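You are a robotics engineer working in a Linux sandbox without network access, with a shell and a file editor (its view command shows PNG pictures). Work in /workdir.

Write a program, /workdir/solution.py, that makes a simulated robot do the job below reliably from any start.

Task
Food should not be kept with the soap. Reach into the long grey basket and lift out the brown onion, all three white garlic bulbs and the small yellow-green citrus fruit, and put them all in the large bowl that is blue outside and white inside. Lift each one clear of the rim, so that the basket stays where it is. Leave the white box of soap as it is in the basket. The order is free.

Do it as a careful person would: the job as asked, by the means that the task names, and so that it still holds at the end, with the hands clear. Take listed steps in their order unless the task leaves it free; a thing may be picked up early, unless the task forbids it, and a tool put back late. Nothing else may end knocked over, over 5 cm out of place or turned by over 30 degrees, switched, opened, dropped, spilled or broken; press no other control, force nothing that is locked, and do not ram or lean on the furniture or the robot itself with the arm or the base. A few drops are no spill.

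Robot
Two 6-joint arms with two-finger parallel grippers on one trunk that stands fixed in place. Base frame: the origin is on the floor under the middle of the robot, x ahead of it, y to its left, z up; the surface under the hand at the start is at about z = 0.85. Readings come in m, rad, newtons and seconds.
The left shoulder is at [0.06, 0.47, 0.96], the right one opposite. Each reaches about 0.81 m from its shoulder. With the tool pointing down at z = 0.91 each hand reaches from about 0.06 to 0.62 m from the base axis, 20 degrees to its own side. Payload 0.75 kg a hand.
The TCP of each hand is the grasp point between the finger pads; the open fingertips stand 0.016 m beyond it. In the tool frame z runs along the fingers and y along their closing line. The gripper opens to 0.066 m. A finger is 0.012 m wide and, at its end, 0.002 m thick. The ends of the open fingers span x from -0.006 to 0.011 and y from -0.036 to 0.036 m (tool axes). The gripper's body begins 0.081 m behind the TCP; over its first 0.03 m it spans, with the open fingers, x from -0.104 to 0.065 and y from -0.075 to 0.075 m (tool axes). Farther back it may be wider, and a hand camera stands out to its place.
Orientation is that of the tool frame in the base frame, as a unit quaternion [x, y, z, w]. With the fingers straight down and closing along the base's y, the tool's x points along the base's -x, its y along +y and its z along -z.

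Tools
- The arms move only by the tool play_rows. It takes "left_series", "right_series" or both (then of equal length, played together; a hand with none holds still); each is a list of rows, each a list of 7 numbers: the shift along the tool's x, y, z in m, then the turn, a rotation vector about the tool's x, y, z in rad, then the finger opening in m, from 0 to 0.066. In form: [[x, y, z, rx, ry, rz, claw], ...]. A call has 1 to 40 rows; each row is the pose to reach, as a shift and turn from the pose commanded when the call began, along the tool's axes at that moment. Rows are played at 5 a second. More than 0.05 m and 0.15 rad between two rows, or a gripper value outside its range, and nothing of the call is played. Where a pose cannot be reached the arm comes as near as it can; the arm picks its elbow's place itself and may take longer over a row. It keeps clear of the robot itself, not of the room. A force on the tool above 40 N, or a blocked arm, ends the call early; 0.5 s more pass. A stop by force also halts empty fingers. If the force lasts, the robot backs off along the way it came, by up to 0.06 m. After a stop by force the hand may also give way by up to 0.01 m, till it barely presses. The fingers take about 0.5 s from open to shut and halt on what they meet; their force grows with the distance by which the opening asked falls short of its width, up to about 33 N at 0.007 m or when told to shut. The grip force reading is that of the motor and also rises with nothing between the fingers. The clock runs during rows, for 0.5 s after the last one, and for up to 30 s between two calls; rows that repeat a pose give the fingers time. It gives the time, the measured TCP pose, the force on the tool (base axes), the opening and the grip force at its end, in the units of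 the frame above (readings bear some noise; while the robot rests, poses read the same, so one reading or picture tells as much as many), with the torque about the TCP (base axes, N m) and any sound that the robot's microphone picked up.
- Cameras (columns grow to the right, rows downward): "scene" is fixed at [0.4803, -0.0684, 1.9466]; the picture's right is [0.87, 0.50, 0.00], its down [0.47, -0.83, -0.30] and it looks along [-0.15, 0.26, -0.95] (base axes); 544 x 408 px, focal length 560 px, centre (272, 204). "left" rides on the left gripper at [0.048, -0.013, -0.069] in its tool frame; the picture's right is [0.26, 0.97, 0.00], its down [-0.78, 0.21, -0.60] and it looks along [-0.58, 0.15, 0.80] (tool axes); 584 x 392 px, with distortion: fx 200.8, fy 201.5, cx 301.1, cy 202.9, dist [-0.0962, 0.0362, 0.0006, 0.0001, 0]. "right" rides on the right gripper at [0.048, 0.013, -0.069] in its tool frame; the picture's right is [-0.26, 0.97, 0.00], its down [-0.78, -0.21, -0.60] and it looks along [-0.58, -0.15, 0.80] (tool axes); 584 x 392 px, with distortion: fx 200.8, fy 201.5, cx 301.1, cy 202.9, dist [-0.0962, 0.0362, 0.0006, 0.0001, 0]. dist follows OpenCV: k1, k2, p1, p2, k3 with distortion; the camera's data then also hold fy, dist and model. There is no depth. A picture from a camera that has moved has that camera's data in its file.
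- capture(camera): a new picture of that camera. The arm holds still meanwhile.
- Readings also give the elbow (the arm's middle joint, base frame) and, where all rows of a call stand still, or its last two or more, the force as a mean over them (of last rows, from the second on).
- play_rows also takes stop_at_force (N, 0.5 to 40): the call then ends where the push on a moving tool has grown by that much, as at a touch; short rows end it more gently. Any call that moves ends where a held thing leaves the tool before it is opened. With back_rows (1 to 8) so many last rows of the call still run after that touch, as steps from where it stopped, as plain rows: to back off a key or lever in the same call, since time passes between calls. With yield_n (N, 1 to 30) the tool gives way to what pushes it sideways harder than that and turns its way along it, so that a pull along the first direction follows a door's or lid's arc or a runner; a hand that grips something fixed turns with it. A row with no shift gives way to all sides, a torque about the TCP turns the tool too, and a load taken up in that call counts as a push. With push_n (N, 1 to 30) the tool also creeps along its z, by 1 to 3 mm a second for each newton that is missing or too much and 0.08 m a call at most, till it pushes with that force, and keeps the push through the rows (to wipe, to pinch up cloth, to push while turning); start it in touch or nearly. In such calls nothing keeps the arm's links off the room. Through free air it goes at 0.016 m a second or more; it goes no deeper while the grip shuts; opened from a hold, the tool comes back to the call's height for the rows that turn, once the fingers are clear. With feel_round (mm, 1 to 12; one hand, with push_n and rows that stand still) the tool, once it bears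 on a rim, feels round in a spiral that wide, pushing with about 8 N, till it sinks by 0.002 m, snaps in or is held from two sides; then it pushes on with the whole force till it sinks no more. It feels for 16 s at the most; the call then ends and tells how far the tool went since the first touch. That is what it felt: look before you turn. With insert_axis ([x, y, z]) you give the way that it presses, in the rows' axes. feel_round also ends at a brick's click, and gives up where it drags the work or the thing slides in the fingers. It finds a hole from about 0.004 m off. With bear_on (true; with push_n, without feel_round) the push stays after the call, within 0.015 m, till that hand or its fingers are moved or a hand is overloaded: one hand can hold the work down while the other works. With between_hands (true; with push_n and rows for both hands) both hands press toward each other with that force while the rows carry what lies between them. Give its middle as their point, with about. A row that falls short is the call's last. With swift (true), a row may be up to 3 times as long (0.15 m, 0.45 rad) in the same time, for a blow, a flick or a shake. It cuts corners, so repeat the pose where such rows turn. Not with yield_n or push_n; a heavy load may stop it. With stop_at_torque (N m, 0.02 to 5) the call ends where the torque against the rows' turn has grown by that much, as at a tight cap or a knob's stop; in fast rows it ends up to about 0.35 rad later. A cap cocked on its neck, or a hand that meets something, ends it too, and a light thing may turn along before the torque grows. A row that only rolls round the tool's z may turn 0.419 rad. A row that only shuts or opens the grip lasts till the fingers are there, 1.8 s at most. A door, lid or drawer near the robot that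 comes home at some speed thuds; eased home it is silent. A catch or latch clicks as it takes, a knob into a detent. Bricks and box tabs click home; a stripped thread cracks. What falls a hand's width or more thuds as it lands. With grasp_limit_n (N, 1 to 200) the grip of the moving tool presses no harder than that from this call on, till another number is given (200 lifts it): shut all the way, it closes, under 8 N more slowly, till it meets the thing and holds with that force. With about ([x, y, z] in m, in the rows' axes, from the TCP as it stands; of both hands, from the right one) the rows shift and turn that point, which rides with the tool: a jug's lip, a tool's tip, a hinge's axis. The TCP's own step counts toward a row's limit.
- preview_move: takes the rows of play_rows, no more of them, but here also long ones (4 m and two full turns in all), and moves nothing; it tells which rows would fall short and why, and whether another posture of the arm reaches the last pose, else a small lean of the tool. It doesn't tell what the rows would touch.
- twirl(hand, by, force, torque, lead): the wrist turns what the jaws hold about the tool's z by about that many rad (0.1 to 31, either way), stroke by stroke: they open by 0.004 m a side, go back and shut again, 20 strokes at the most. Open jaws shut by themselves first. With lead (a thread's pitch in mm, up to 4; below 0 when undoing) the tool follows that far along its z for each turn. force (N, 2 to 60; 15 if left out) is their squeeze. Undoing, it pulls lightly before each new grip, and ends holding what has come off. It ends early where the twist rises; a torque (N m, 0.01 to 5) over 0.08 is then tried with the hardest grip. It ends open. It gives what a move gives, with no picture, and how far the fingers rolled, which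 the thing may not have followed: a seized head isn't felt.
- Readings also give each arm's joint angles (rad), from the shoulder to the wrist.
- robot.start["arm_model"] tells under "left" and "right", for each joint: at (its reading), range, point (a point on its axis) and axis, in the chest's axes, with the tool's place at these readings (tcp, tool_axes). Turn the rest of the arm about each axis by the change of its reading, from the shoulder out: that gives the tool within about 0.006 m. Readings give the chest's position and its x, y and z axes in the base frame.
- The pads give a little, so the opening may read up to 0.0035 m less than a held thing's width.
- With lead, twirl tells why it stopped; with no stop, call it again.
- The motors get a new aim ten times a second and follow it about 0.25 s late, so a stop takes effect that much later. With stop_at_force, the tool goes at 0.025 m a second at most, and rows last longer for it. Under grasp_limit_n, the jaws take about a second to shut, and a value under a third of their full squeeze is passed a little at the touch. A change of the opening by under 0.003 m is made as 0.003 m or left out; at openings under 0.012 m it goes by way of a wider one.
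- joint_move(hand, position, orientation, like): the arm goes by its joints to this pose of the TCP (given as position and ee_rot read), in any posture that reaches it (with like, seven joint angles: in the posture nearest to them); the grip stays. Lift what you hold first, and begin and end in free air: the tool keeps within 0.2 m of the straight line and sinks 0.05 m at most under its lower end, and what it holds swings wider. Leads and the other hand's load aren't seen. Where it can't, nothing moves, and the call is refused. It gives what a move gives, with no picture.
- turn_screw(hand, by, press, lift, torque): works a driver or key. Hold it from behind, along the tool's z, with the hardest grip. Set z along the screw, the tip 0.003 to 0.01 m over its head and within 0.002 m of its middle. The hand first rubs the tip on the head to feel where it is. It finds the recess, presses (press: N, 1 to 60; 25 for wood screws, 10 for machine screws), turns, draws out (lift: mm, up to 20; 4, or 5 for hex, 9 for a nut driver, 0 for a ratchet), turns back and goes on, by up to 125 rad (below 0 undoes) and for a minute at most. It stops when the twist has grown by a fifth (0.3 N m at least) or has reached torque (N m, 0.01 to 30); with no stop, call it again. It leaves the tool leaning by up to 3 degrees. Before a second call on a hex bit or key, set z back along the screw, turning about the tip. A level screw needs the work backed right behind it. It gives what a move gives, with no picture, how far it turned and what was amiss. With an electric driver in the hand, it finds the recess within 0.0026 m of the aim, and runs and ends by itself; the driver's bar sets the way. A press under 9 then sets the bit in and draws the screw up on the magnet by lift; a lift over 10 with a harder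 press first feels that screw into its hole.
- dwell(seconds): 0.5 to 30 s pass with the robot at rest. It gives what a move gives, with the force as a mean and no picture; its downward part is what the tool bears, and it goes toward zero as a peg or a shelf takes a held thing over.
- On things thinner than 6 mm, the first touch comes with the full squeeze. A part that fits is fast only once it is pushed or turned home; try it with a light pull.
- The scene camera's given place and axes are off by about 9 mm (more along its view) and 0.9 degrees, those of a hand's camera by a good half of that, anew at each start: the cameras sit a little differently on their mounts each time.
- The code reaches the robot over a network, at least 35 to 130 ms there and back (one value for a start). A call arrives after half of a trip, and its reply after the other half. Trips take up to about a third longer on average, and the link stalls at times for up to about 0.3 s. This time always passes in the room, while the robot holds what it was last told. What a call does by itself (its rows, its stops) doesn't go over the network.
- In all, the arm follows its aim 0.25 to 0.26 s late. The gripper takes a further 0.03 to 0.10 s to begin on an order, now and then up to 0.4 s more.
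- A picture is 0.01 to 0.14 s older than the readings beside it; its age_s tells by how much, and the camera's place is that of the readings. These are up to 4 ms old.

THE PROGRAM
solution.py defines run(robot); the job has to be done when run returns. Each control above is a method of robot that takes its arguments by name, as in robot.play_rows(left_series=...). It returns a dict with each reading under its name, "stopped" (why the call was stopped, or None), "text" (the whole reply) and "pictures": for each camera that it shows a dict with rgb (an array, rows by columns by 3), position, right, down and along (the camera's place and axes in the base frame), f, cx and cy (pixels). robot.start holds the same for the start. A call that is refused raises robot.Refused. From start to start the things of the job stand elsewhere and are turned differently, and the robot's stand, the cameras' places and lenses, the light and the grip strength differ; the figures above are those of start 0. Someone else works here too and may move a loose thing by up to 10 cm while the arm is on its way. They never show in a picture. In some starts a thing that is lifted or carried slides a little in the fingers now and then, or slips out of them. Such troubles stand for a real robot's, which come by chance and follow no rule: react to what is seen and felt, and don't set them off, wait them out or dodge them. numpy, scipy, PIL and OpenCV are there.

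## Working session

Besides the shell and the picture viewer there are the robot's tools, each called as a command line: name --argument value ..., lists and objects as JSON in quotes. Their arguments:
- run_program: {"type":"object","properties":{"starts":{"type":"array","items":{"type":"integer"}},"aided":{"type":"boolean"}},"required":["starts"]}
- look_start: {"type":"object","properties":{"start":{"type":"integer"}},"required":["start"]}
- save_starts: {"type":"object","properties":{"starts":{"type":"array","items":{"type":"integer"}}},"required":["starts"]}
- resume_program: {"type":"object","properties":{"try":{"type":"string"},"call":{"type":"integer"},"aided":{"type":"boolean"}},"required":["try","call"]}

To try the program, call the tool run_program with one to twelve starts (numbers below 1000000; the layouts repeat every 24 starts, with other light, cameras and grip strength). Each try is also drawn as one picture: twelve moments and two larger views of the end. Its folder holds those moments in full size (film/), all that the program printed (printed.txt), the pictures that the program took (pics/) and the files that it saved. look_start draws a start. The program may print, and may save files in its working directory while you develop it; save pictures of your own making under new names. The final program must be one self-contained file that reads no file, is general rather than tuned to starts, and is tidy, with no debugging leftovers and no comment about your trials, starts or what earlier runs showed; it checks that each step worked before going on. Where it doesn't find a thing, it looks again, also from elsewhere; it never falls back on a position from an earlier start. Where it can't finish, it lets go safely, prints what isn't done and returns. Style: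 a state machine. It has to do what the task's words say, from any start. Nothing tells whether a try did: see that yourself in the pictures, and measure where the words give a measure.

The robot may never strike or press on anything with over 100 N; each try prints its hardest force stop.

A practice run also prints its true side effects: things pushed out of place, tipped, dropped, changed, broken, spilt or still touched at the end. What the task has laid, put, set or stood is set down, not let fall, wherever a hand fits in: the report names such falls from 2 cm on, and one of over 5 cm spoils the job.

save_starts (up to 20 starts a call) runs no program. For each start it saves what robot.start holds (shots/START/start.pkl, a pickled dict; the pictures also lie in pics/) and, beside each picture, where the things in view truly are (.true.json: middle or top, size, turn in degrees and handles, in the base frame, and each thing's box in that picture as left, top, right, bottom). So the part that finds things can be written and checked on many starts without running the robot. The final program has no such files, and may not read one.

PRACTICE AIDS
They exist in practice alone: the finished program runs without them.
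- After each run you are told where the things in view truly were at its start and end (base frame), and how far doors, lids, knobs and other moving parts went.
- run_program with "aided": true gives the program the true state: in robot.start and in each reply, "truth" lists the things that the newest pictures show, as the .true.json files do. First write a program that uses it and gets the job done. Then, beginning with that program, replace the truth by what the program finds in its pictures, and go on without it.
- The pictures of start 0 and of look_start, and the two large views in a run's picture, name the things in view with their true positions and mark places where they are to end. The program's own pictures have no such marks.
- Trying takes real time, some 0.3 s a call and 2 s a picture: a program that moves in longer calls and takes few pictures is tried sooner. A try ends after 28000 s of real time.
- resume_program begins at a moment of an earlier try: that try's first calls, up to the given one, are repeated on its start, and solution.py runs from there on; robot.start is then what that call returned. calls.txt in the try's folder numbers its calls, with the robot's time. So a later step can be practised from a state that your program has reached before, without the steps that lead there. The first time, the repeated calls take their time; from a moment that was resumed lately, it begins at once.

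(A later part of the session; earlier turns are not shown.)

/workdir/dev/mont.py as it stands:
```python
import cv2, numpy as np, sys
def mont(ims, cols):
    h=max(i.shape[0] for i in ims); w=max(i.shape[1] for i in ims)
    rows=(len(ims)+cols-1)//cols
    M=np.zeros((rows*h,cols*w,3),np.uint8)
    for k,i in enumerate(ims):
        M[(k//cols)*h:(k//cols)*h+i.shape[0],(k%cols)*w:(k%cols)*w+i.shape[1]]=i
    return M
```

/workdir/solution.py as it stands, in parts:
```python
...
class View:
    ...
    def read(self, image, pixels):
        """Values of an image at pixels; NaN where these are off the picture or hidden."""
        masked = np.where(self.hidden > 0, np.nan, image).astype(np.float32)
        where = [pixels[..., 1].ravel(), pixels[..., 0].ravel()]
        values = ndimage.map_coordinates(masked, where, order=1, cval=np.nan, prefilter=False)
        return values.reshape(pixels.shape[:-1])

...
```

```bash
cd /workdir && cat src/f_job.py; cat dev/hooks.py; cat dev/trouble.py; cat build.sh
```

```text
# ---------------------------------------------------------------- the job

ORDER = ("citrus", "garlic", "onion")
CARRY_Z = 1.02
HOVER = 0.1
GRIP_FORCE = 15
MAX_ROUNDS = 20


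class Job:
    """The state machine: each state is a method that returns the next one, or None at the end."""

    def __init__(self, robot):
        self.robot = robot
        self.arms = [Arm(robot, side) for side in ("left", "right")]
        self.first_view = self.survey_view = View(robot.start["pictures"]["scene"])
        self.layout = Layout()
        self.target = self.grasp = self.in_hand = self.picked_at = None
        self.rounds = 0
        self.tried = []

    def run(self):
        state = self.begin
        while state:
            debug('--', state.__name__)
            try:
                state = state()
            except (Blocked, self.robot.Refused) as trouble:
                print(f"{state.__name__}: {trouble}")
                debug('  TROUBLE', trouble)
                self.rounds += 1
                if state == self.give_up:
                    return
                state = self.withdraw if self.rounds < MAX_ROUNDS else self.give_up

    # ---- helpers

    def scene(self):
        return self.without_arms(View(self.robot.capture(camera="scene")["pictures"]["scene"]))

    def without_arms(self, view):
        return view.hiding(*(solid for arm in self.arms for solid in arm.solids()))

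    def has_moved(self, flat):
        """Whether a new picture of the scene shows the thing elsewhere than the survey did."""
        (old, before), (new, after) = (flat.fitted(view, flat.pose)
                                       for view in (self.without_arms(self.survey_view), self.scene()))
        debug('  moved?', mm(new.centre - old.centre), '%.2f %.2f' % (before.support, after.support))
        return after.support < 0.6 * before.support or np.linalg.norm(new.centre - old.centre) > 0.005

    def holding(self):
        return self.arm.opening == 0 and self.arm.width > 0.8 * self.target.radius

    def park(self, arm, place=(0.28, 0.42, 1.13)):
        place = np.multiply(place, [1, arm.sign, 1])
        arm.travel(place, lean(arm.heading(place), 0.1, 0.0))

    def rise(self):
        """Takes the hand up out of whatever it is in."""
        arm = self.arm
        position, axes = arm.pose()
        if position[2] > CARRY_Z - 0.02:
            return
        if not self.layout.bowl.holds(position):
            for height in np.arange(position[2] + 0.035, CARRY_Z - 0.03, 0.035):
                position[2] = height
                arm.insist(lambda: arm.move(position, arm.reachable_axes(position, axes), pace=0.015))
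        arm.insist(lambda: arm.ease(arm.raised(arm.joints, CARRY_Z)))

    def go_over_bowl(self):
        arm, bowl = self.arm, self.layout.bowl
        heading = arm.heading(bowl.centre)
        place = np.r_[bowl.centre[:2], CARRY_Z] - 0.09 * turn_z(heading)[:, 0]
        arm.travel(place, lean(heading, 0.3, 0.0))

    def look_over(self, arm, place):
        """Adds to the layout what the hand's camera shows of a place; False if that is too far off."""
        heading = arm.heading(place)
        position = np.r_[place, 1.1] - 0.06 * turn_z(heading)[:, 0]
        if np.linalg.norm(position - arm.shoulder) > 0.68 or position[1] * arm.sign < -0.1:
            return False
        arm.travel(position, lean(heading, -0.1, 0.0))
        view, known = arm.look(), self.layout.flats()
        if known:
            arm.anchor(view, lambda placed: [flat.outline(placed) for flat in known])
        perceive(self.layout, arm.sight(view), self.first_view)
        return True

    def stand_off(self, back):
        return self.target.centre - (self.grasp.short + back) * self.grasp.axes[:, 2]

    def sight_target(self, view, doubt):
        """Updates the target from a view; False if the view shows that it is not there."""
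        target = self.target
        fit = target.fit(view, doubt, 0.002, self.layout.shown(view, target))
        debug('  ball moved', mm(fit.values[:3] - target.centre), 'r', mm(fit.values[3]), '%.2f %.2f' % (fit.support, fit.seen), 'in tool', mm((fit.values[:3] - self.arm.pose()[0]) @ self.arm.pose()[1]))
        if fit.seen < 0.35:
            return True
        if fit.support > 0.5:
            target.centre = fit.values[:3]
        return fit.support > 0.5

    # ---- states

    def begin(self):
        for arm in self.arms:
            self.park(arm)
        return self.survey

    def survey(self):
        """Finds everything anew in a picture of the scene."""
        self.rounds += 1
        if self.rounds > MAX_ROUNDS:
            return self.give_up
        self.layout = Layout(food=[Food(self.target.kind, self.arm.pose()[0])] if self.holding() else [])
        self.survey_view = self.scene()
        perceive(self.layout, self.survey_view, self.first_view)
        return self.decide() or self.search

    def decide(self):
        """The state that the layout calls for; None while too little has been found."""
        layout = self.layout
        if not layout.complete():
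            return None
        if self.holding():
            del layout.food[0]
            return self.carry
        if layout.outside_bowl():
            return self.choose
        return None if layout.missing() else self.finish

    def search(self):
        """Looks again with the arms elsewhere, then with the hands' cameras from over the counter."""
        layout = self.layout
        for arm in self.arms:
            self.park(arm, (0.2, 0.62, 1.15))
        perceive(layout, self.scene(), self.first_view)
        state = self.decide()
        for arm in self.arms:
            places = [vessel.centre[:2] for vessel in (layout.bowl, layout.basket) if vessel]
            for place in places + [(x, y * arm.sign) for x, y in ((0.6, 0.3), (0.4, 0.1), (0.4, 0.45))]:
                if not state and self.look_over(arm, place):
                    state = self.decide()
            self.park(arm)
        return state or self.give_up

    def choose(self):
        """Picks the next food, the least tried first, and the arm that can best move it."""
        def rank(food):
            return sum(food.distance(place) < 0 for place in self.tried), ORDER.index(food.kind), food.centre[1]

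        for food in sorted(self.layout.outside_bowl(), key=rank):
            options = []
            for arm in self.arms:
                grasp = plan_grasp(arm, self.layout, food)
                release = grasp and plan_release(arm, self.layout, food.kind, grasp.short * UP)
                if release:
                    options.append((grasp.score + 0.3 * release.score, arm, grasp))
            if options:
                _, self.arm, self.grasp = max(options, key=lambda option: option[0])
                self.target = food
                self.tried.append(food.centre)
                debug(self.arm.side, food.kind, 'clear', mm(self.grasp.clearance))
                return self.hover if self.arm.calibrated and self.arm.anchored else self.calibrate
        return self.give_up

    def calibrate(self):
        """Finds the camera's place on the hand, and the hand's place in the scene, over the bowl."""
        arm, bowl = self.arm, self.layout.bowl
        heading = arm.heading(bowl.centre)
        arm.grip(OPEN)
        self.go_over_bowl()
        if not arm.calibrated:
            arm.travel(bowl.centre + turn_z(heading) @ [-0.1, 0.0, 0.055], lean(heading, 0.44, 0.0))
            arm.calibrate()
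            self.go_over_bowl()
        anchored = arm.anchor(arm.look(), lambda view: [bowl.outline(view)])
        return self.hover if anchored and (arm.calibrated or self.rounds > 8) else self.withdraw

    def hover(self):
        """Looks at the target from a hand's breadth away and settles the grasp."""
        arm, layout, target = self.arm, self.layout, self.target
        above = self.stand_off(HOVER)
        arm.travel(np.r_[above[:2], CARRY_Z + 0.01], self.grasp.axes)
        arm.opening = self.grasp.opening
        arm.insist(lambda: arm.move(above, arm.reachable_axes(above, self.grasp.axes)))
        view = arm.look()
        if not arm.anchor(view, layout.landmarks(arm.sight(view), target.centre)):
            return self.withdraw
        if not self.sight_target(arm.sight(view), 0.004):
            return self.withdraw
        self.grasp = plan_grasp(arm, layout, target, keep=self.grasp.axes)
        debug('  clear', self.grasp and (mm(self.grasp.clearance), 'short', mm(self.grasp.short), 'turn', np.degrees(rotvec(self.grasp.axes @ arm.pose()[1].T)).round()))
        return self.descend if self.grasp else self.withdraw

    def descend(self):
        """Brings the open fingers round the target in stages, looking after each."""
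        arm, target, axes = self.arm, self.target, self.grasp.axes
        above = target.radius + 0.019 - self.grasp.short
        for back in (0.055, above, 0.0) if above < 0.04 else (above + 0.003, 0.0):
            for _ in range(3):
                arm.insist(lambda: arm.move(self.stand_off(back), axes, pace=0.012))
                if not self.sight_target(arm.look(), 0.003):
                    return self.withdraw
                miss = (self.stand_off(back) - arm.pose()[0]) @ axes
                debug('  miss', mm(miss))
                if back > 0.05 or np.linalg.norm(miss * [0.6, 1.0, 0.0 if back else 0.5]) < 0.0035:
                    break
                arm.move(self.stand_off(back + 0.025), axes)
            else:
                return self.withdraw
        return self.close

    def close(self):
        arm = self.arm
        arm.grip(0.0, rows=6, grasp_limit_n=GRIP_FORCE)
        debug('  width', mm(arm.width))
        if not 1.4 < arm.width / self.target.radius < 2.4:
            arm.grip(self.grasp.opening)
            return self.withdraw
        position, axes = self.picked_at = arm.pose()
        self.in_hand = (self.target.centre - position) @ axes * [1, 0, 1]
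        self.layout.food.remove(self.target)
        return self.lift

    def lift(self):
        self.rise()
        debug('  width', mm(self.arm.width))
        return self.carry if self.holding() else self.withdraw

    def carry(self):
        """Takes the food over the bowl and ties the hand to the bowl's rim."""
        arm, bowl = self.arm, self.layout.bowl
        self.go_over_bowl()
        view = arm.look(self.in_hand + 1.3 * self.target.radius * BALL)
        if not self.holding() or not arm.anchor(view, lambda placed: [bowl.outline(placed)]):
            return self.withdraw
        return self.set_down

    def set_down(self):
        """Lowers the food to a free place in the bowl and lets go of it there."""
        arm, bowl = self.arm, self.layout.bowl
        release = plan_release(arm, self.layout, self.target.kind, self.in_hand)
        if not release:
            return self.give_up
        debug('  release', mm(release.centre - bowl.centre), 'clear', mm(release.clearance), 'fall', mm(release.fall), 'tilt', round(np.degrees(np.arccos(-release.axes[2, 2]))))
        goal = arm.joints_for(release.position, release.axes)
        arm.swing(arm.raised(goal, CARRY_Z))
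        if self.has_moved(bowl):
            return self.withdraw
        arm.insist(lambda: arm.ease(arm.raised(goal, release.position[2] + 0.03)))
        opening = min(OPEN, arm.width + 0.012)

        def let_go():
            arm.ease(goal, pace=0.01)
            debug('  at', mm(arm.pose()[0] - release.position), mm(arm.width), arm.look() and '')
            arm.grip(opening, rows=4)

        arm.insist(let_go)
        return self.withdraw

    def withdraw(self):
        if self.arm.opening == 0 and not self.holding():
            self.arm.grip(0.03)
        self.rise()
        self.park(self.arm)
        return self.survey

    def finish(self):
        print("Done: the onion, the three garlic bulbs and the citrus fruit are in the bowl.")

    def give_up(self):
        """Says what is not done, puts back what the hand holds and takes the hand clear."""
        arm, layout = self.arm, self.layout
        done = Counter(food.kind for food in layout.food if layout.bowl and layout.bowl.holds(food.centre))
        print("Not done; not seen in the bowl:", ", ".join((Counter(WANTED) - done).elements()))
        if self.holding():
            position, axes = self.picked_at
            self.rise()
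            arm.travel(np.r_[position[:2], CARRY_Z], axes)
            for height in (0.04, 0.002):
                arm.move(position + height * UP, axes, pace=0.012)
            arm.grip(self.grasp.opening)
        self.rise()
        self.park(arm)


def run(robot):
    Job(robot).run()


# ---- development hooks
import pickle
LOG, MOVES, LOOKS = [], [], []


def debug(*parts):
    LOG.append(' '.join(str(p) for p in parts))


def mm(values):
    return np.round(np.asarray(values, float) * 1000, 1).tolist()


def plain(thing):
    if thing is None: return None
    if isinstance(thing, Food): return (thing.kind, thing.centre.copy())
    return thing.pose.copy()


def run(robot):
    job = Job(robot)

    def state():
        return [l for l in LOG if l.startswith('--')][-1][3:]

    class Spy:
        def __getattr__(self, name):
            call = getattr(robot, name)
            if name not in ('play_rows', 'joint_move'): return call
            def logged(**k):
                reply = call(**k)
                MOVES.append(dict(name=name, state=state(), line=len(LOG), stopped=reply['stopped'], truth=reply.get('truth'),
                                  **{n: v for n, v in reply.items() if n.startswith(('left_', 'right_', 'time'))}, text=reply['text']))
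                return reply
            return logged

        def capture(self, camera):
            reply = robot.capture(camera=camera); L = job.layout
            arm = next((a for a in job.arms if a.side == camera), None)
            LOOKS.append(dict(camera=camera, pic=reply['pictures'][camera], state=state(), truth=reply.get('truth'),
                              arm=arm and dict(joints=arm.joints.copy(), width=arm.width, error=arm.error.copy(), mount=arm.mount),
                              target=plain(job.target), layout=L and (plain(L.basket), plain(L.bowl), plain(L.soap), [plain(f) for f in L.food])))
            debug('  [look %d]' % (len(LOOKS) - 1))
            return reply
    job.robot = Spy()
    for a in job.arms: a.robot = job.robot
    try:
        job.run()
    finally:
        open('debug.txt', 'w').write('\n'.join(LOG) + '\n')
        pickle.dump(dict(start=robot.start, moves=MOVES, looks=LOOKS), open('log.pkl', 'wb'))


# ---- rehearsed troubles (development only)
_run = run


def run(robot):
    count = Counter()
    over, survey = Job.go_over_bowl, Job.survey

    def dropping(self):
        if self.holding():
            count['carry'] += 1
            share = DROPS.get(count['carry'])
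            if share is not None:
                arm = self.arm; p, R = arm.pose(); goal = p + share * (self.layout.bowl.centre - p) * [1, 1, 0]
                arm.travel(goal, R); arm.grip(OPEN, rows=4); arm.grip(0.0, rows=5); debug('  DROPPED')
        over(self)

    def fooled(self):
        state = survey(self); count['survey'] += 1
        what = FOOL.get(count['survey']); L = self.layout
        if what == 'bowl':
            L.bowl = Bowl(L.bowl.pose + [-.02, .07, 0])
        if what == 'basket':
            d = np.array([.02, .05, 0]); L.basket = Basket(L.basket.pose + d); L.soap = Soap(L.soap.pose + d)
            for f in L.outside_bowl(): f.centre += d
        return state
    fooled.__name__ = 'survey'
    Job.go_over_bowl, Job.survey = dropping, fooled
    try: _run(robot)
    finally: Job.go_over_bowl, Job.survey = over, survey
#!/bin/bash
cd /workdir
python3 - <<'P'
import glob
parts=[open(f).read().strip('\n') for f in sorted(glob.glob('src/[a-z]_*.py'))]
open('dev/lib.py','w').write('\n\n\n'.join(parts)+'\n')
P
cat dev/hooks.py >> dev/lib.py
cp dev/lib.py solution.py
```

```bash
cd /workdir && ls runs/016_start102 runs/016_start102/film | head -60; cat runs/016_start102/printed.txt; grep -n -E "release|at \[|^left|^right" runs/016_start102/debug.txt; ls runs | tail -20; cat dev/replay.py; cat dev/t_plan.py
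```

```text
runs/016_start102:
calls.txt
debug.txt
film
film.png
log.pkl
pics
printed.txt
solution.py

runs/016_start102/film:
00_0s.png
01_16s.png
02_33s.png
03_53s.png
04_70s.png
05_82s.png
06_99s.png
07_114s.png
08_132s.png
09_151s.png
10_174s.png
11_184s.png
Done: the onion, the three garlic bulbs and the citrus fruit are in the bowl.
10:left citrus clear 9.4
39:  release [14.0, -28.0, -61.5] clear 4.4 fall 15.0 tilt 55
43:  at [-2.6, 1.2, -11.8] 27.6 
53:left garlic clear 8.9
77:  release [28.0, 0.0, -50.5] clear 4.2 fall 21.0 tilt 58
81:  at [0.7, 0.7, 2.6] 39.8 
91:left garlic clear 7.0
115:  release [7.0, -14.0, -47.9] clear 3.8 fall 23.6 tilt 53
119:  at [-0.5, 1.1, -8.2] 40.0 
129:left garlic clear 6.8
153:  release [14.0, -42.0, -37.2] clear 10.2 fall 34.3 tilt 61
157:  at [0.5, -0.5, 5.7] 40.8 
167:left onion clear 8.8
188:  release [35.0, 35.0, -38.1] clear 3.9 fall 24.9 tilt 55
192:  at [-0.2, 0.2, -2.4] 55.6 
011_start4
011_start9
012_start11
012_start2
012_start20
013_start11
013_start20
014_start11
015_start14
015_start18
015_start22
015_start4
015_start6
015_start7
016_start100
016_start101
016_start102
016_start103
016_start104
016_start18
import sys,types,pickle; sys.path.insert(0,'dev')
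from lib import *
import lib
from mont import mont
_C={}
def load(d):
    if d not in _C: _C[d]=pickle.load(open(f'runs/{d}/log.pkl','rb'))
    return _C[d]
def layout_of(l):
    b,w,s,f=l['layout']; m=lambda C,p:None if p is None else C(p); return Layout(m(Basket,b),m(Bowl,w),m(Soap,s),[Food(*x) for x in f])
def view_of(D,i,after=False):
    l=D['looks'][i]
    if l['camera']=='scene': return None,View(l['pic'])
    a=Arm(types.SimpleNamespace(start=D['start'],capture=lambda camera:{'pictures':{camera:l['pic']}}),l['camera'])
    for k,v in l['arm'].items(): setattr(a,k,v)
    if after:
        n=next((m for m in D['looks'][i+1:] if m['camera']==l['camera']),None)
        if n: a.error,a.mount=n['arm']['error'],n['arm']['mount']
    return a,a.look()
def draw(im,v,P,col=(0,0,255)):
    for p in v.project(P): cv2.circle(im,tuple(np.round(p).astype(int)),1,col,-1)
def overlay(D,i,gamma=.7):
    l=D['looks'][i]; a,v=view_of(D,i,True); im=np.ascontiguousarray((255*(np.asarray(l['pic']['rgb'])[...,::-1]/255)**gamma).astype(np.uint8))
    if l['camera']=='scene' and l['state']=='survey' and i+1<len(D['looks']): l=dict(l,layout=D['looks'][i+1]['layout'])
    if l['layout']:
        L=layout_of(l)
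        for T in(L.basket,L.bowl,L.soap):
            if T: draw(im,v,T.outline(v).points)
        for f in L.food: draw(im,v,f.outline(v).points[::2],(0,255,0))
    cv2.putText(im,'%d %s'%(i,l['state']),(4,16),0,.55,(0,255,255),1); return im
if __name__=='__main__':
    ims=[]
    for arg in sys.argv[2:]:
        d,idx=arg.split(':'); D=load(d); ims+=[overlay(D,int(i)) for i in idx.split(',')]
    cv2.imwrite('view/a.png',mont(ims,int(sys.argv[1])))
import sys,time; sys.path.insert(0,'dev')
from lib import *
import pickle,json,types
from multiprocessing import Pool
ITEMS=(('citrus',(.022,-.030,.867)),('onion',(.006,-.097,.880)),('garlic',(.030,.088,.871)),('garlic',(-.029,.059,.870)),('garlic',(-.021,.130,.869)))
def true_layout(s,order=range(5)):
    T=json.load(open(f'shots/{s}/pics/000_scene.true.json'))['things']
    g=lambda n:[np.array(o.get('top') or o['centre']) for o in T if n in o['name']]
    b=g('basket')[0]*[1,1,0]
    food=[Food(ITEMS[i][0],b+ITEMS[i][1]) for i in order]
    return Layout(Basket((*b[:2],np.pi/2)),Bowl((*g('bowl')[0][:2],0)),Soap((b[0]-.035,b[1]-.04,np.pi/2)),food)
def one(s):
    st=pickle.load(open(f'shots/{s}/start.pkl','rb')); r=types.SimpleNamespace(start=st); L=true_layout(s,[int(c) for c in sys.argv[2]]); out=[];t=time.time()
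    for f in list(L.food):
        best=None
        for side in('left','right'):
            a=Arm(r,side); g=plan_grasp(a,L,f)
            rl=g and plan_release(a,L,f.kind,np.array([0,0,g.short]))
            if rl and(best is None or g.score+.3*rl.score>best[0]): best=(g.score+.3*rl.score,a,g,rl)
        if not best: out.append('NONE'); continue
        _,a,g,rl=best; q=a.joints_for(f.centre,g.axes)
        out.append('%s%s c%.0f t%.0f e%.1f/c%.0f f%.0f t%.0f'%(f.kind[0],a.side[0].upper(),g.clearance*1e3,np.degrees(np.arccos(-g.axes[2,2])),q[2],rl.clearance*1e3,rl.fall*1e3,np.degrees(np.arccos(-rl.axes[2,2]))))
        d=rl.centre-L.bowl.centre; n=np.linalg.norm(d[:2])
        f.centre=L.bowl.resting(L.bowl.centre+d*min(1,.04/max(n,1e-6)),f.radius)
    return '%d '%s+' | '.join(out)+' %.0fs'%(time.time()-t)
if __name__=='__main__':
    with Pool(4) as p: print('\n'.join(p.map(one,eval(sys.argv[1]))))
```

View /workdir/runs/016_start102/film.png

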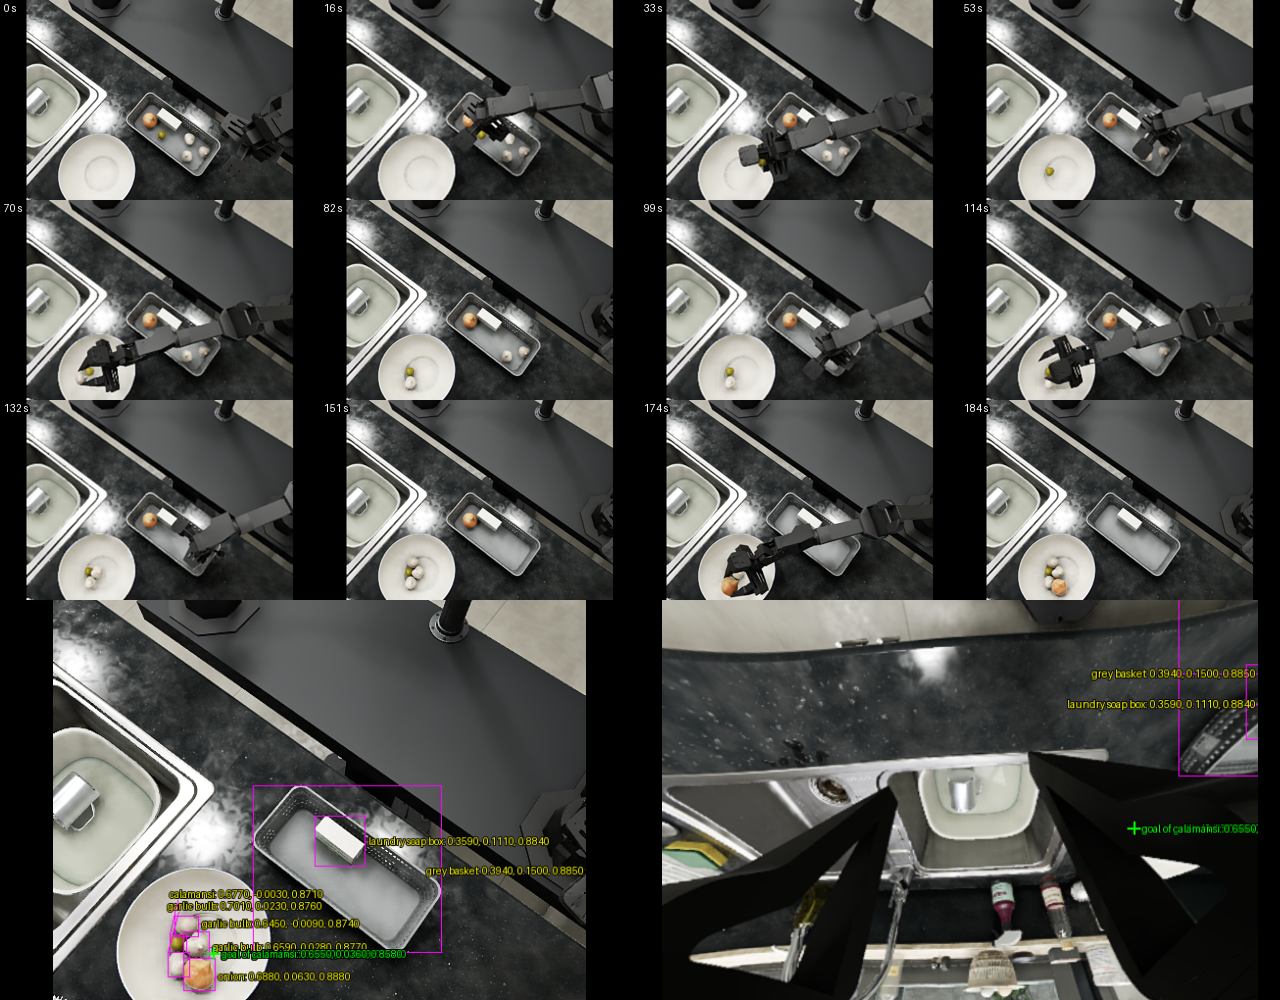

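```bash
cd /workdir && sed -n 118,200p runs/016_start102/debug.txt; python3 dev/t_plan.py "range(24)" 02341
```

```text
  [look 25]
  at [-0.5, 1.1, -8.2] 40.0 
-- withdraw
-- survey
  [look 26]
   onion [406.9, 34.9, 879.2] 0.90
   garlic [373.6, 256.3, 871.6] 0.99
   citrus [679.7, -19.8, 875.0] 0.75
   garlic [662.0, 1.8, 877.5] 1.00
   garlic [702.2, 11.2, 880.8] 1.00
-- choose
left garlic clear 6.8
-- hover
  [look 27]
  anchor 0.86 0.78 [1.9, -4.2, 2.6] [ 0.1 -0.2 -0.2]
  ball moved [-0.2, 0.8, 0.0] r 19.5 0.79 1.00 in tool [6.0, -2.1, 112.2]
  clear (6.6, 'short', 8.1, 'turn', array([0., 0., 0.]))
-- descend
  [look 28]
  ball moved [0.4, 1.3, -0.0] r 19.6 1.00 0.90 in tool [0.1, 0.0, 55.7]
  miss [0.7, -0.9, -7.4]
  [look 29]
  ball moved [-0.1, 1.4, 0.1] r 19.7 0.97 0.79 in tool [0.3, 0.8, 35.5]
  miss [0.6, 0.3, -3.0]
  [look 30]
  ball moved [0.2, -0.4, -0.6] r 19.1 0.93 0.56 in tool [-0.6, 0.1, 9.6]
  miss [-0.6, 0.1, 1.6]
-- close
  width 40.8
-- lift
  width 40.8
-- carry
  [look 31]
  anchor 0.88 0.46 [-1.0, 4.5, -2.6] [0.  0.3 0.2]
-- set_down
  release [14.0, -42.0, -37.2] clear 10.2 fall 34.3 tilt 61
  [look 32]
  moved? [0.2, -0.2, 0.0] 1.00 1.00
  [look 33]
  at [0.5, -0.5, 5.7] 40.8 
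-- withdraw
-- survey
  [look 34]
   onion [407.0, 35.0, 879.2] 0.90
   citrus [680.4, -18.6, 874.7] 0.79
   garlic [645.4, -25.9, 880.9] 1.00
   garlic [659.7, 6.0, 877.5] 1.00
   garlic [702.7, 9.6, 881.2] 1.00
-- choose
left onion clear 8.8
-- hover
  [look 35]
  anchor 0.89 0.52 [1.1, -4.1, 4.2] [-0.2  0.  -0.2]
  ball moved [-2.6, -0.6, -0.2] r 27.9 1.00 0.90 in tool [-0.1, -0.9, 88.1]
  clear (8.2, 'short', 0.2, 'turn', array([-2., -2.,  0.]))
-- descend
  [look 36]
  ball moved [-0.6, -0.4, -0.4] r 27.5 1.00 0.85 in tool [0.4, -0.8, 50.3]
  miss [0.1, -0.9, 0.3]
  [look 37]
  ball moved [0.4, -0.5, -1.0] r 27.1 1.00 0.75 in tool [-0.8, 0.2, 4.4]
  miss [-0.8, 0.2, 4.2]
-- close
  width 56.0
-- lift
  width 56.0
-- carry
  [look 38]
  anchor 0.85 0.42 [-0.1, 4.4, -3.1] [0.1 0.4 0.3]
-- set_down
  release [35.0, 35.0, -38.1] clear 3.9 fall 24.9 tilt 55
  [look 39]
  moved? [-0.0, -0.2, 0.0] 0.85 0.84
  [look 40]
  at [-0.2, 0.2, -2.4] 55.6 
-- withdraw
-- survey
  [look 41]
   citrus [679.0, -21.2, 875.3] 0.89
   onion [694.9, 44.1, 889.9] 0.93
   garlic [645.4, -25.9, 880.9] 1.00
   garlic [658.5, 5.4, 877.5] 1.00
   garlic [708.0, 7.8, 883.7] 0.98
0 cL c7 t0 e1.7/c10 f2 t28 | gL c7 t0 e2.0/c12 f2 t19 | gL c9 t5 e2.1/c7 f3 t30 | gL c5 t22 e2.0/c12 f8 t36 | oL c7 t10 e1.5/c10 f5 t17 4s
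1 cL c7 t0 e1.6/c9 f2 t39 | gL c12 t5 e2.0/c10 f2 t32 | gL c9 t5 e2.1/c9 f10 t40 | gL c5 t22 e2.0/c10 f5 t37 | oL c7 t10 e1.5/c9 f2 t16 3s
2 cL c7 t0 e1.4/c9 f2 t39 | gL c7 t0 e1.7/c10 f2 t32 | gL c9 t5 e1.9/c7 f10 t48 | gL c5 t22 e1.7/c9 f7 t42 | oL c8 t10 e1.2/c6 f4 t20 3s
3 cL c7 t0 e1.3/c9 f2 t39 | gL c9 t0 e1.7/c10 f2 t31 | gL c8 t5 e1.8/c8 f6 t35 | gL c7 t15 e1.8/c11 f11 t48 | oL c8 t10 e1.1/c8 f9 t14 4s
4 cL c9 t5 e0.9/c8 f2 t45 | gL c9 t0 e1.4/c6 f2 t39 | gL c8 t5 e1.5/c5 f11 t54 | gL c4 t15 e1.5/c7 f13 t58 | oL c12 t22 e0.9/c5 f16 t36 4s
5 cL c7 t0 e1.5/c8 f2 t47 | gL c9 t0 e1.9/c5 f2 t41 | gL c9 t5 e2.0/c7 f11 t52 | gL c8 t15 e2.0/c6 f13 t57 | oL c8 t10 e1.4/c5 f16 t41 4s
6 cL c7 t0 e1.3/c5 f15 t53 | gL c8 t0 e1.7/c4 f17 t56 | gL c9 t5 e1.8/c6 f25 t58 | gL c4 t15 e1.8/c2 f24 t57 | oL c7 t10 e1.2/c6 f29 t46 4s
7 cL c13 t10 e0.9/c4 f2 t48 | gL c7 t0 e1.3/c4 f19 t44 | gL c8 t5 e1.4/c6 f17 t59 | gL c6 t15 e1.4/c5 f15 t55 | oL c12 t22 e0.8/c10 f30 t63 4s
8 cL c7 t0 e1.1/c9 f2 t30 | gL c8 t0 e1.6/c9 f2 t25 | gL c8 t5 e1.7/c9 f2 t22 | gL c5 t15 e1.7/c9 f10 t40 | oL c10 t10 e1.0/c11 f3 t9 4s
9 cL c7 t0 e1.3/c5 f2 t48 | gL c12 t5 e1.8/c5 f16 t59 | gL c8 t5 e1.8/c4 f15 t39 | gL c7 t15 e1.8/c3 f15 t55 | oL c7 t10 e1.0/c11 f30 t64 5s
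10 cL c7 t0 e1.0/c4 f2 t50 | gL c8 t0 e1.5/c5 f15 t59 | gL c9 t5 e1.6/c4 f14 t52 | gL c7 t15 e1.6/c4 f23 t62 | oL c9 t10 e0.8/c3 f21 t41 5s
11 cL c12 t10 e0.9/c4 f15 t55 | gL c8 t0 e1.2/c5 f25 t59 | gL c9 t5 e1.4/c4 f30 t52 | gL c4 t15 e1.3/c4 f32 t48 | oL c13 t15 e0.7/c4 f32 t61 3s
12 cL c7 t0 e1.3/c4 f28 t56 | gL c8 t0 e1.7/c6 f25 t58 | gL c9 t5 e1.8/c5 f32 t61 | gL c4 t15 e1.7/c4 f31 t49 | oL c8 t10 e1.1/c5 f34 t62 4s
13 cL c9 t5 e1.3/c9 f2 t43 | gL c7 t0 e1.7/c8 f2 t31 | gL c8 t5 e1.7/c8 f10 t49 | gL c6 t15 e1.7/c9 f11 t46 | oL c7 t10 e0.9/c5 f8 t32 4s
14 cL c7 t0 e0.9/c4 f28 t55 | gL c13 t5 e1.5/c5 f25 t59 | gL c9 t5 e1.6/c4 f32 t61 | gL c5 t22 e1.4/c4 f31 t50 | oL c8 t10 e0.8/c5 f34 t63 4s
15 cL c11 t10 e0.9/c4 f2 t48 | gL c8 t0 e1.1/c9 f19 t59 | gL c10 t5 e1.3/c4 f15 t59 | gL c4 t15 e1.3/c5 f17 t39 | oL c13 t22 e0.9/c4 f26 t50 4s
16 cL c6 t0 e1.7/c9 f2 t30 | gL c9 t0 e2.0/c10 f2 t25 | gL c9 t5 e2.1/c8 f2 t24 | gL c4 t15 e2.1/c10 f10 t40 | oL c8 t10 e1.6/c10 f15 t40 3s
17 cL c7 t0 e1.0/c9 f2 t39 | gL c9 t0 e1.6/c10 f2 t32 | gL c8 t5 e1.6/c6 f10 t48 | gL c5 t15 e1.7/c9 f7 t42 | oL c8 t10 e0.9/c7 f4 t20 4s
18 cR c7 t0 e1.3/c5 f2 t48 | gL c7 t0 e1.3/c6 f7 t56 | gL c8 t5 e1.4/c4 f15 t46 | gR c3 t22 e0.7/c5 f15 t54 | oR c7 t5 e1.5/c7 f27 t65 6s
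19 cL c9 t5 e1.3/c8 f2 t45 | gL c7 t0 e1.7/c6 f2 t39 | gL c8 t5 e1.7/c5 f13 t60 | gL c6 t15 e1.7/c4 f11 t51 | oL c7 t10 e0.9/c7 f18 t62 3s
20 cL c9 t5 e0.9/c9 f2 t44 | gL c9 t0 e1.4/c4 f2 t42 | gL c8 t5 e1.5/c8 f13 t51 | gL c4 t15 e1.5/c4 f2 t35 | oL c12 t22 e1.0/c6 f16 t59 5s
21 cL c7 t0 e1.4/c9 f2 t39 | gL c8 t0 e1.8/c10 f2 t32 | gL c8 t5 e1.9/c6 f10 t48 | gL c6 t15 e1.9/c10 f7 t42 | oL c8 t10 e1.2/c6 f4 t20 3s
22 cR c7 t0 e1.5/c5 f15 t53 | gL c13 t5 e1.2/c4 f13 t51 | gR c9 t5 e1.0/c6 f25 t59 | gL c7 t15 e1.2/c7 f22 t61 | oR c10 t10 e1.7/c4 f27 t54 6s
23 cL c7 t0 e1.2/c5 f2 t48 | gL c10 t0 e1.6/c4 f15 t58 | gL c9 t5 e1.8/c4 f15 t51 | gL c8 t15 e1.7/c4 f17 t38 | oL c7 t10 e1.0/c6 f23 t63 3s
```

```bash
cd /workdir && ./build.sh && cat dev/trouble.py >> solution.py && cat >> solution.py <<'E'
DROPS={1:0.0, 3:0.5, 5:0.35, 7:0.62}
FOOL={}
E
python3 -c "import ast;ast.parse(open('solution.py').read())"
```

```text
(no output)
```

run_program --starts '[0,3,8]' --aided true

```text
start 0: the program ran to its end; ended at 355 s after 270 calls; force stops 0; side effects: none; picture: runs/017_start0/film.png
truly, at the start (base frame, m): onion middle [0.336, 0.083, 0.88], turned -93.0 degrees; serving bowl top [0.617, 0.211, 0.858], turned 79.0 degrees; garlic bulb middle [0.309, 0.31, 0.869], turned 1.0 degrees; garlic bulb middle [0.301, 0.239, 0.87], turned -92.0 degrees; garlic bulb middle [0.36, 0.268, 0.871], turned -40.0 degrees; calamansi middle [0.352, 0.15, 0.867], turned -90.0 degrees; grey basket middle [0.33, 0.18, 0.885], turned -90.0 degrees; laundry soap box middle [0.295, 0.14, 0.884], turned -90.0 degrees; serving bowl middle [0.617, 0.211, 0.9], turned 79.0 degrees
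truly, at the end (base frame, m): onion middle [0.586, 0.197, 0.885], turned -59.0 degrees; serving bowl top [0.623, 0.212, 0.858], turned 82.0 degrees; garlic bulb middle [0.633, 0.194, 0.874], turned 67.0 degrees; garlic bulb middle [0.615, 0.234, 0.874], turned 33.0 degrees; garlic bulb middle [0.657, 0.222, 0.875], turned -68.0 degrees; calamansi middle [0.663, 0.19, 0.872], turned 173.0 degrees; grey basket middle [0.33, 0.183, 0.885], turned -90.0 degrees; laundry soap box middle [0.295, 0.144, 0.884], turned -91.0 degrees
truly, parts that move: food waste caddy lid turns from 0 (shut) to 108 (open) degrees: -0 at the start, -0 to -0 on the way, -0 at the end; food waste caddy handle turns from -94 (shut) to 94 (open) degrees: -94 at the start, -94 to -94 on the way, -94 at the end
Done: the onion, the three garlic bulbs and the citrus fruit are in the bowl.

start 3: the program ran to its end; ended at 259 s after 204 calls; force stops 7, the hardest at 44 N; side effects: garlic was dropped, not set down; garlic was dropped, not set down; garlic bulb was let fall 14 cm into its place; garlic bulb was let fall 14 cm into its place; picture: runs/017_start3/film.png
truly, at the start (base frame, m): onion middle [0.356, 0.003, 0.88], turned -93.0 degrees; serving bowl top [0.589, 0.067, 0.858], turned 97.0 degrees; garlic bulb middle [0.329, 0.23, 0.869], turned 1.0 degrees; garlic bulb middle [0.321, 0.159, 0.87], turned -92.0 degrees; garlic bulb middle [0.38, 0.188, 0.871], turned -40.0 degrees; calamansi middle [0.372, 0.07, 0.867], turned -90.0 degrees; grey basket middle [0.35, 0.1, 0.885], turned -90.0 degrees; laundry soap box middle [0.315, 0.06, 0.884], turned -90.0 degrees; serving bowl middle [0.589, 0.067, 0.9], turned 97.0 degrees
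truly, at the end (base frame, m): onion middle [0.561, 0.04, 0.885], turned 89.0 degrees; serving bowl top [0.589, 0.067, 0.858], turned 97.0 degrees; garlic bulb middle [0.48, 0.03, 0.863], turned -37.0 degrees; garlic bulb middle [0.611, 0.071, 0.876], turned -49.0 degrees; calamansi middle [0.62, 0.041, 0.871], turned 160.0 degrees; grey basket middle [0.349, 0.1, 0.885], turned -90.0 degrees; laundry soap box middle [0.314, 0.06, 0.884], turned -91.0 degrees
truly, parts that move: right pan cupboard door turns from 0 (shut) to 90 (open) degrees: 0 at the start, 0 to 0 on the way, 0 at the end; left pan cupboard door turns from 0 (shut) to 90 (open) degrees: 0 at the start, 0 to 0 on the way, 0 at the end
search: stopped (left hand): the force on the tool passed its limit at 44 N (the readings are from after the stop); the commanded pose is now the measured one
search: stopped (left hand): the force on the tool passed its limit at 40 N (the readings are from after the stop); the commanded pose is now the measured one
search: stopped (left hand): the force on the tool passed its limit at 40 N (the readings are from after the stop); the commanded pose is now the measured one
search: stopped (left hand): the force on the tool passed its limit at 40 N (the readings are from after the stop); the commanded pose is now the measured one
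search: stopped (left hand): the force on the tool passed its limit at 42 N (the readings are from after the stop); the commanded pose is now the measured one
search: stopped (left hand): the force on the tool passed its limit at 40 N (the readings are from after the stop); the commanded pose is now the measured one
search: stopped (left hand): the force on the tool passed its limit at 40 N (the readings are from after the stop); the commanded pose is now the measured one
Not done; not seen in the bowl: garlic, garlic

start 8: the program ran to its end; ended at 262 s after 204 calls; force stops 7, the hardest at 45 N; side effects: garlic was dropped, not set down; garlic was dropped, not set down; garlic bulb was let fall 13 cm into its place; garlic bulb was let fall 12 cm into its place; picture: runs/017_start8/film.png
truly, at the start (base frame, m): onion middle [0.336, -0.046, 0.88], turned -93.0 degrees; serving bowl top [0.611, 0.15, 0.858], turned 28.0 degrees; garlic bulb middle [0.309, 0.181, 0.869], turned 1.0 degrees; garlic bulb middle [0.301, 0.11, 0.87], turned -92.0 degrees; garlic bulb middle [0.36, 0.139, 0.871], turned -40.0 degrees; calamansi middle [0.352, 0.021, 0.867], turned -90.0 degrees; grey basket middle [0.33, 0.051, 0.885], turned -90.0 degrees; laundry soap box middle [0.295, 0.011, 0.884], turned -90.0 degrees; serving bowl middle [0.611, 0.15, 0.9], turned 28.0 degrees
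truly, at the end (base frame, m): onion middle [0.645, 0.171, 0.885], turned -175.0 degrees; serving bowl top [0.611, 0.15, 0.858], turned 28.0 degrees; garlic bulb middle [0.506, 0.06, 0.865], turned 63.0 degrees; garlic bulb middle [0.62, 0.123, 0.875], turned -75.0 degrees; calamansi middle [0.653, 0.13, 0.872], turned 164.0 degrees; grey basket middle [0.33, 0.051, 0.885], turned -90.0 degrees
truly, parts that move: food waste caddy lid turns from 0 (shut) to 108 (open) degrees: -0 at the start, -0 to -0 on the way, -0 at the end; right pan cupboard door turns from 0 (shut) to 90 (open) degrees: 0 at the start, 0 to 0 on the way, 0 at the end; left pan cupboard door turns from 0 (shut) to 90 (open) degrees: 0 at the start, 0 to 0 on the way, 0 at the end; food waste caddy handle turns from -94 (shut) to 94 (open) degrees: -94 at the start, -94 to -94 on the way, -94 at the end
search: stopped (left hand): the force on the tool passed its limit at 45 N (the readings are from after the stop); the commanded pose is now the measured one
search: stopped (left hand): the force on the tool passed its limit at 40 N (the readings are from after the stop); the commanded pose is now the measured one
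search: stopped (left hand): the force on the tool passed its limit at 40 N (the readings are from after the stop); the commanded pose is now the measured one
search: stopped (left hand): the force on the tool passed its limit at 40 N (the readings are from after the stop); the commanded pose is now the measured one
search: stopped (left hand): the force on the tool passed its limit at 40 N (the readings are from after the stop); the commanded pose is now the measured one
search: stopped (left hand): the force on the tool passed its limit at 40 N (the readings are from after the stop); the commanded pose is now the measured one
search: stopped (left hand): the force on the tool passed its limit at 40 N (the readings are from after the stop); the commanded pose is now the measured one
Not done; not seen in the bowl: garlic, garlic
```

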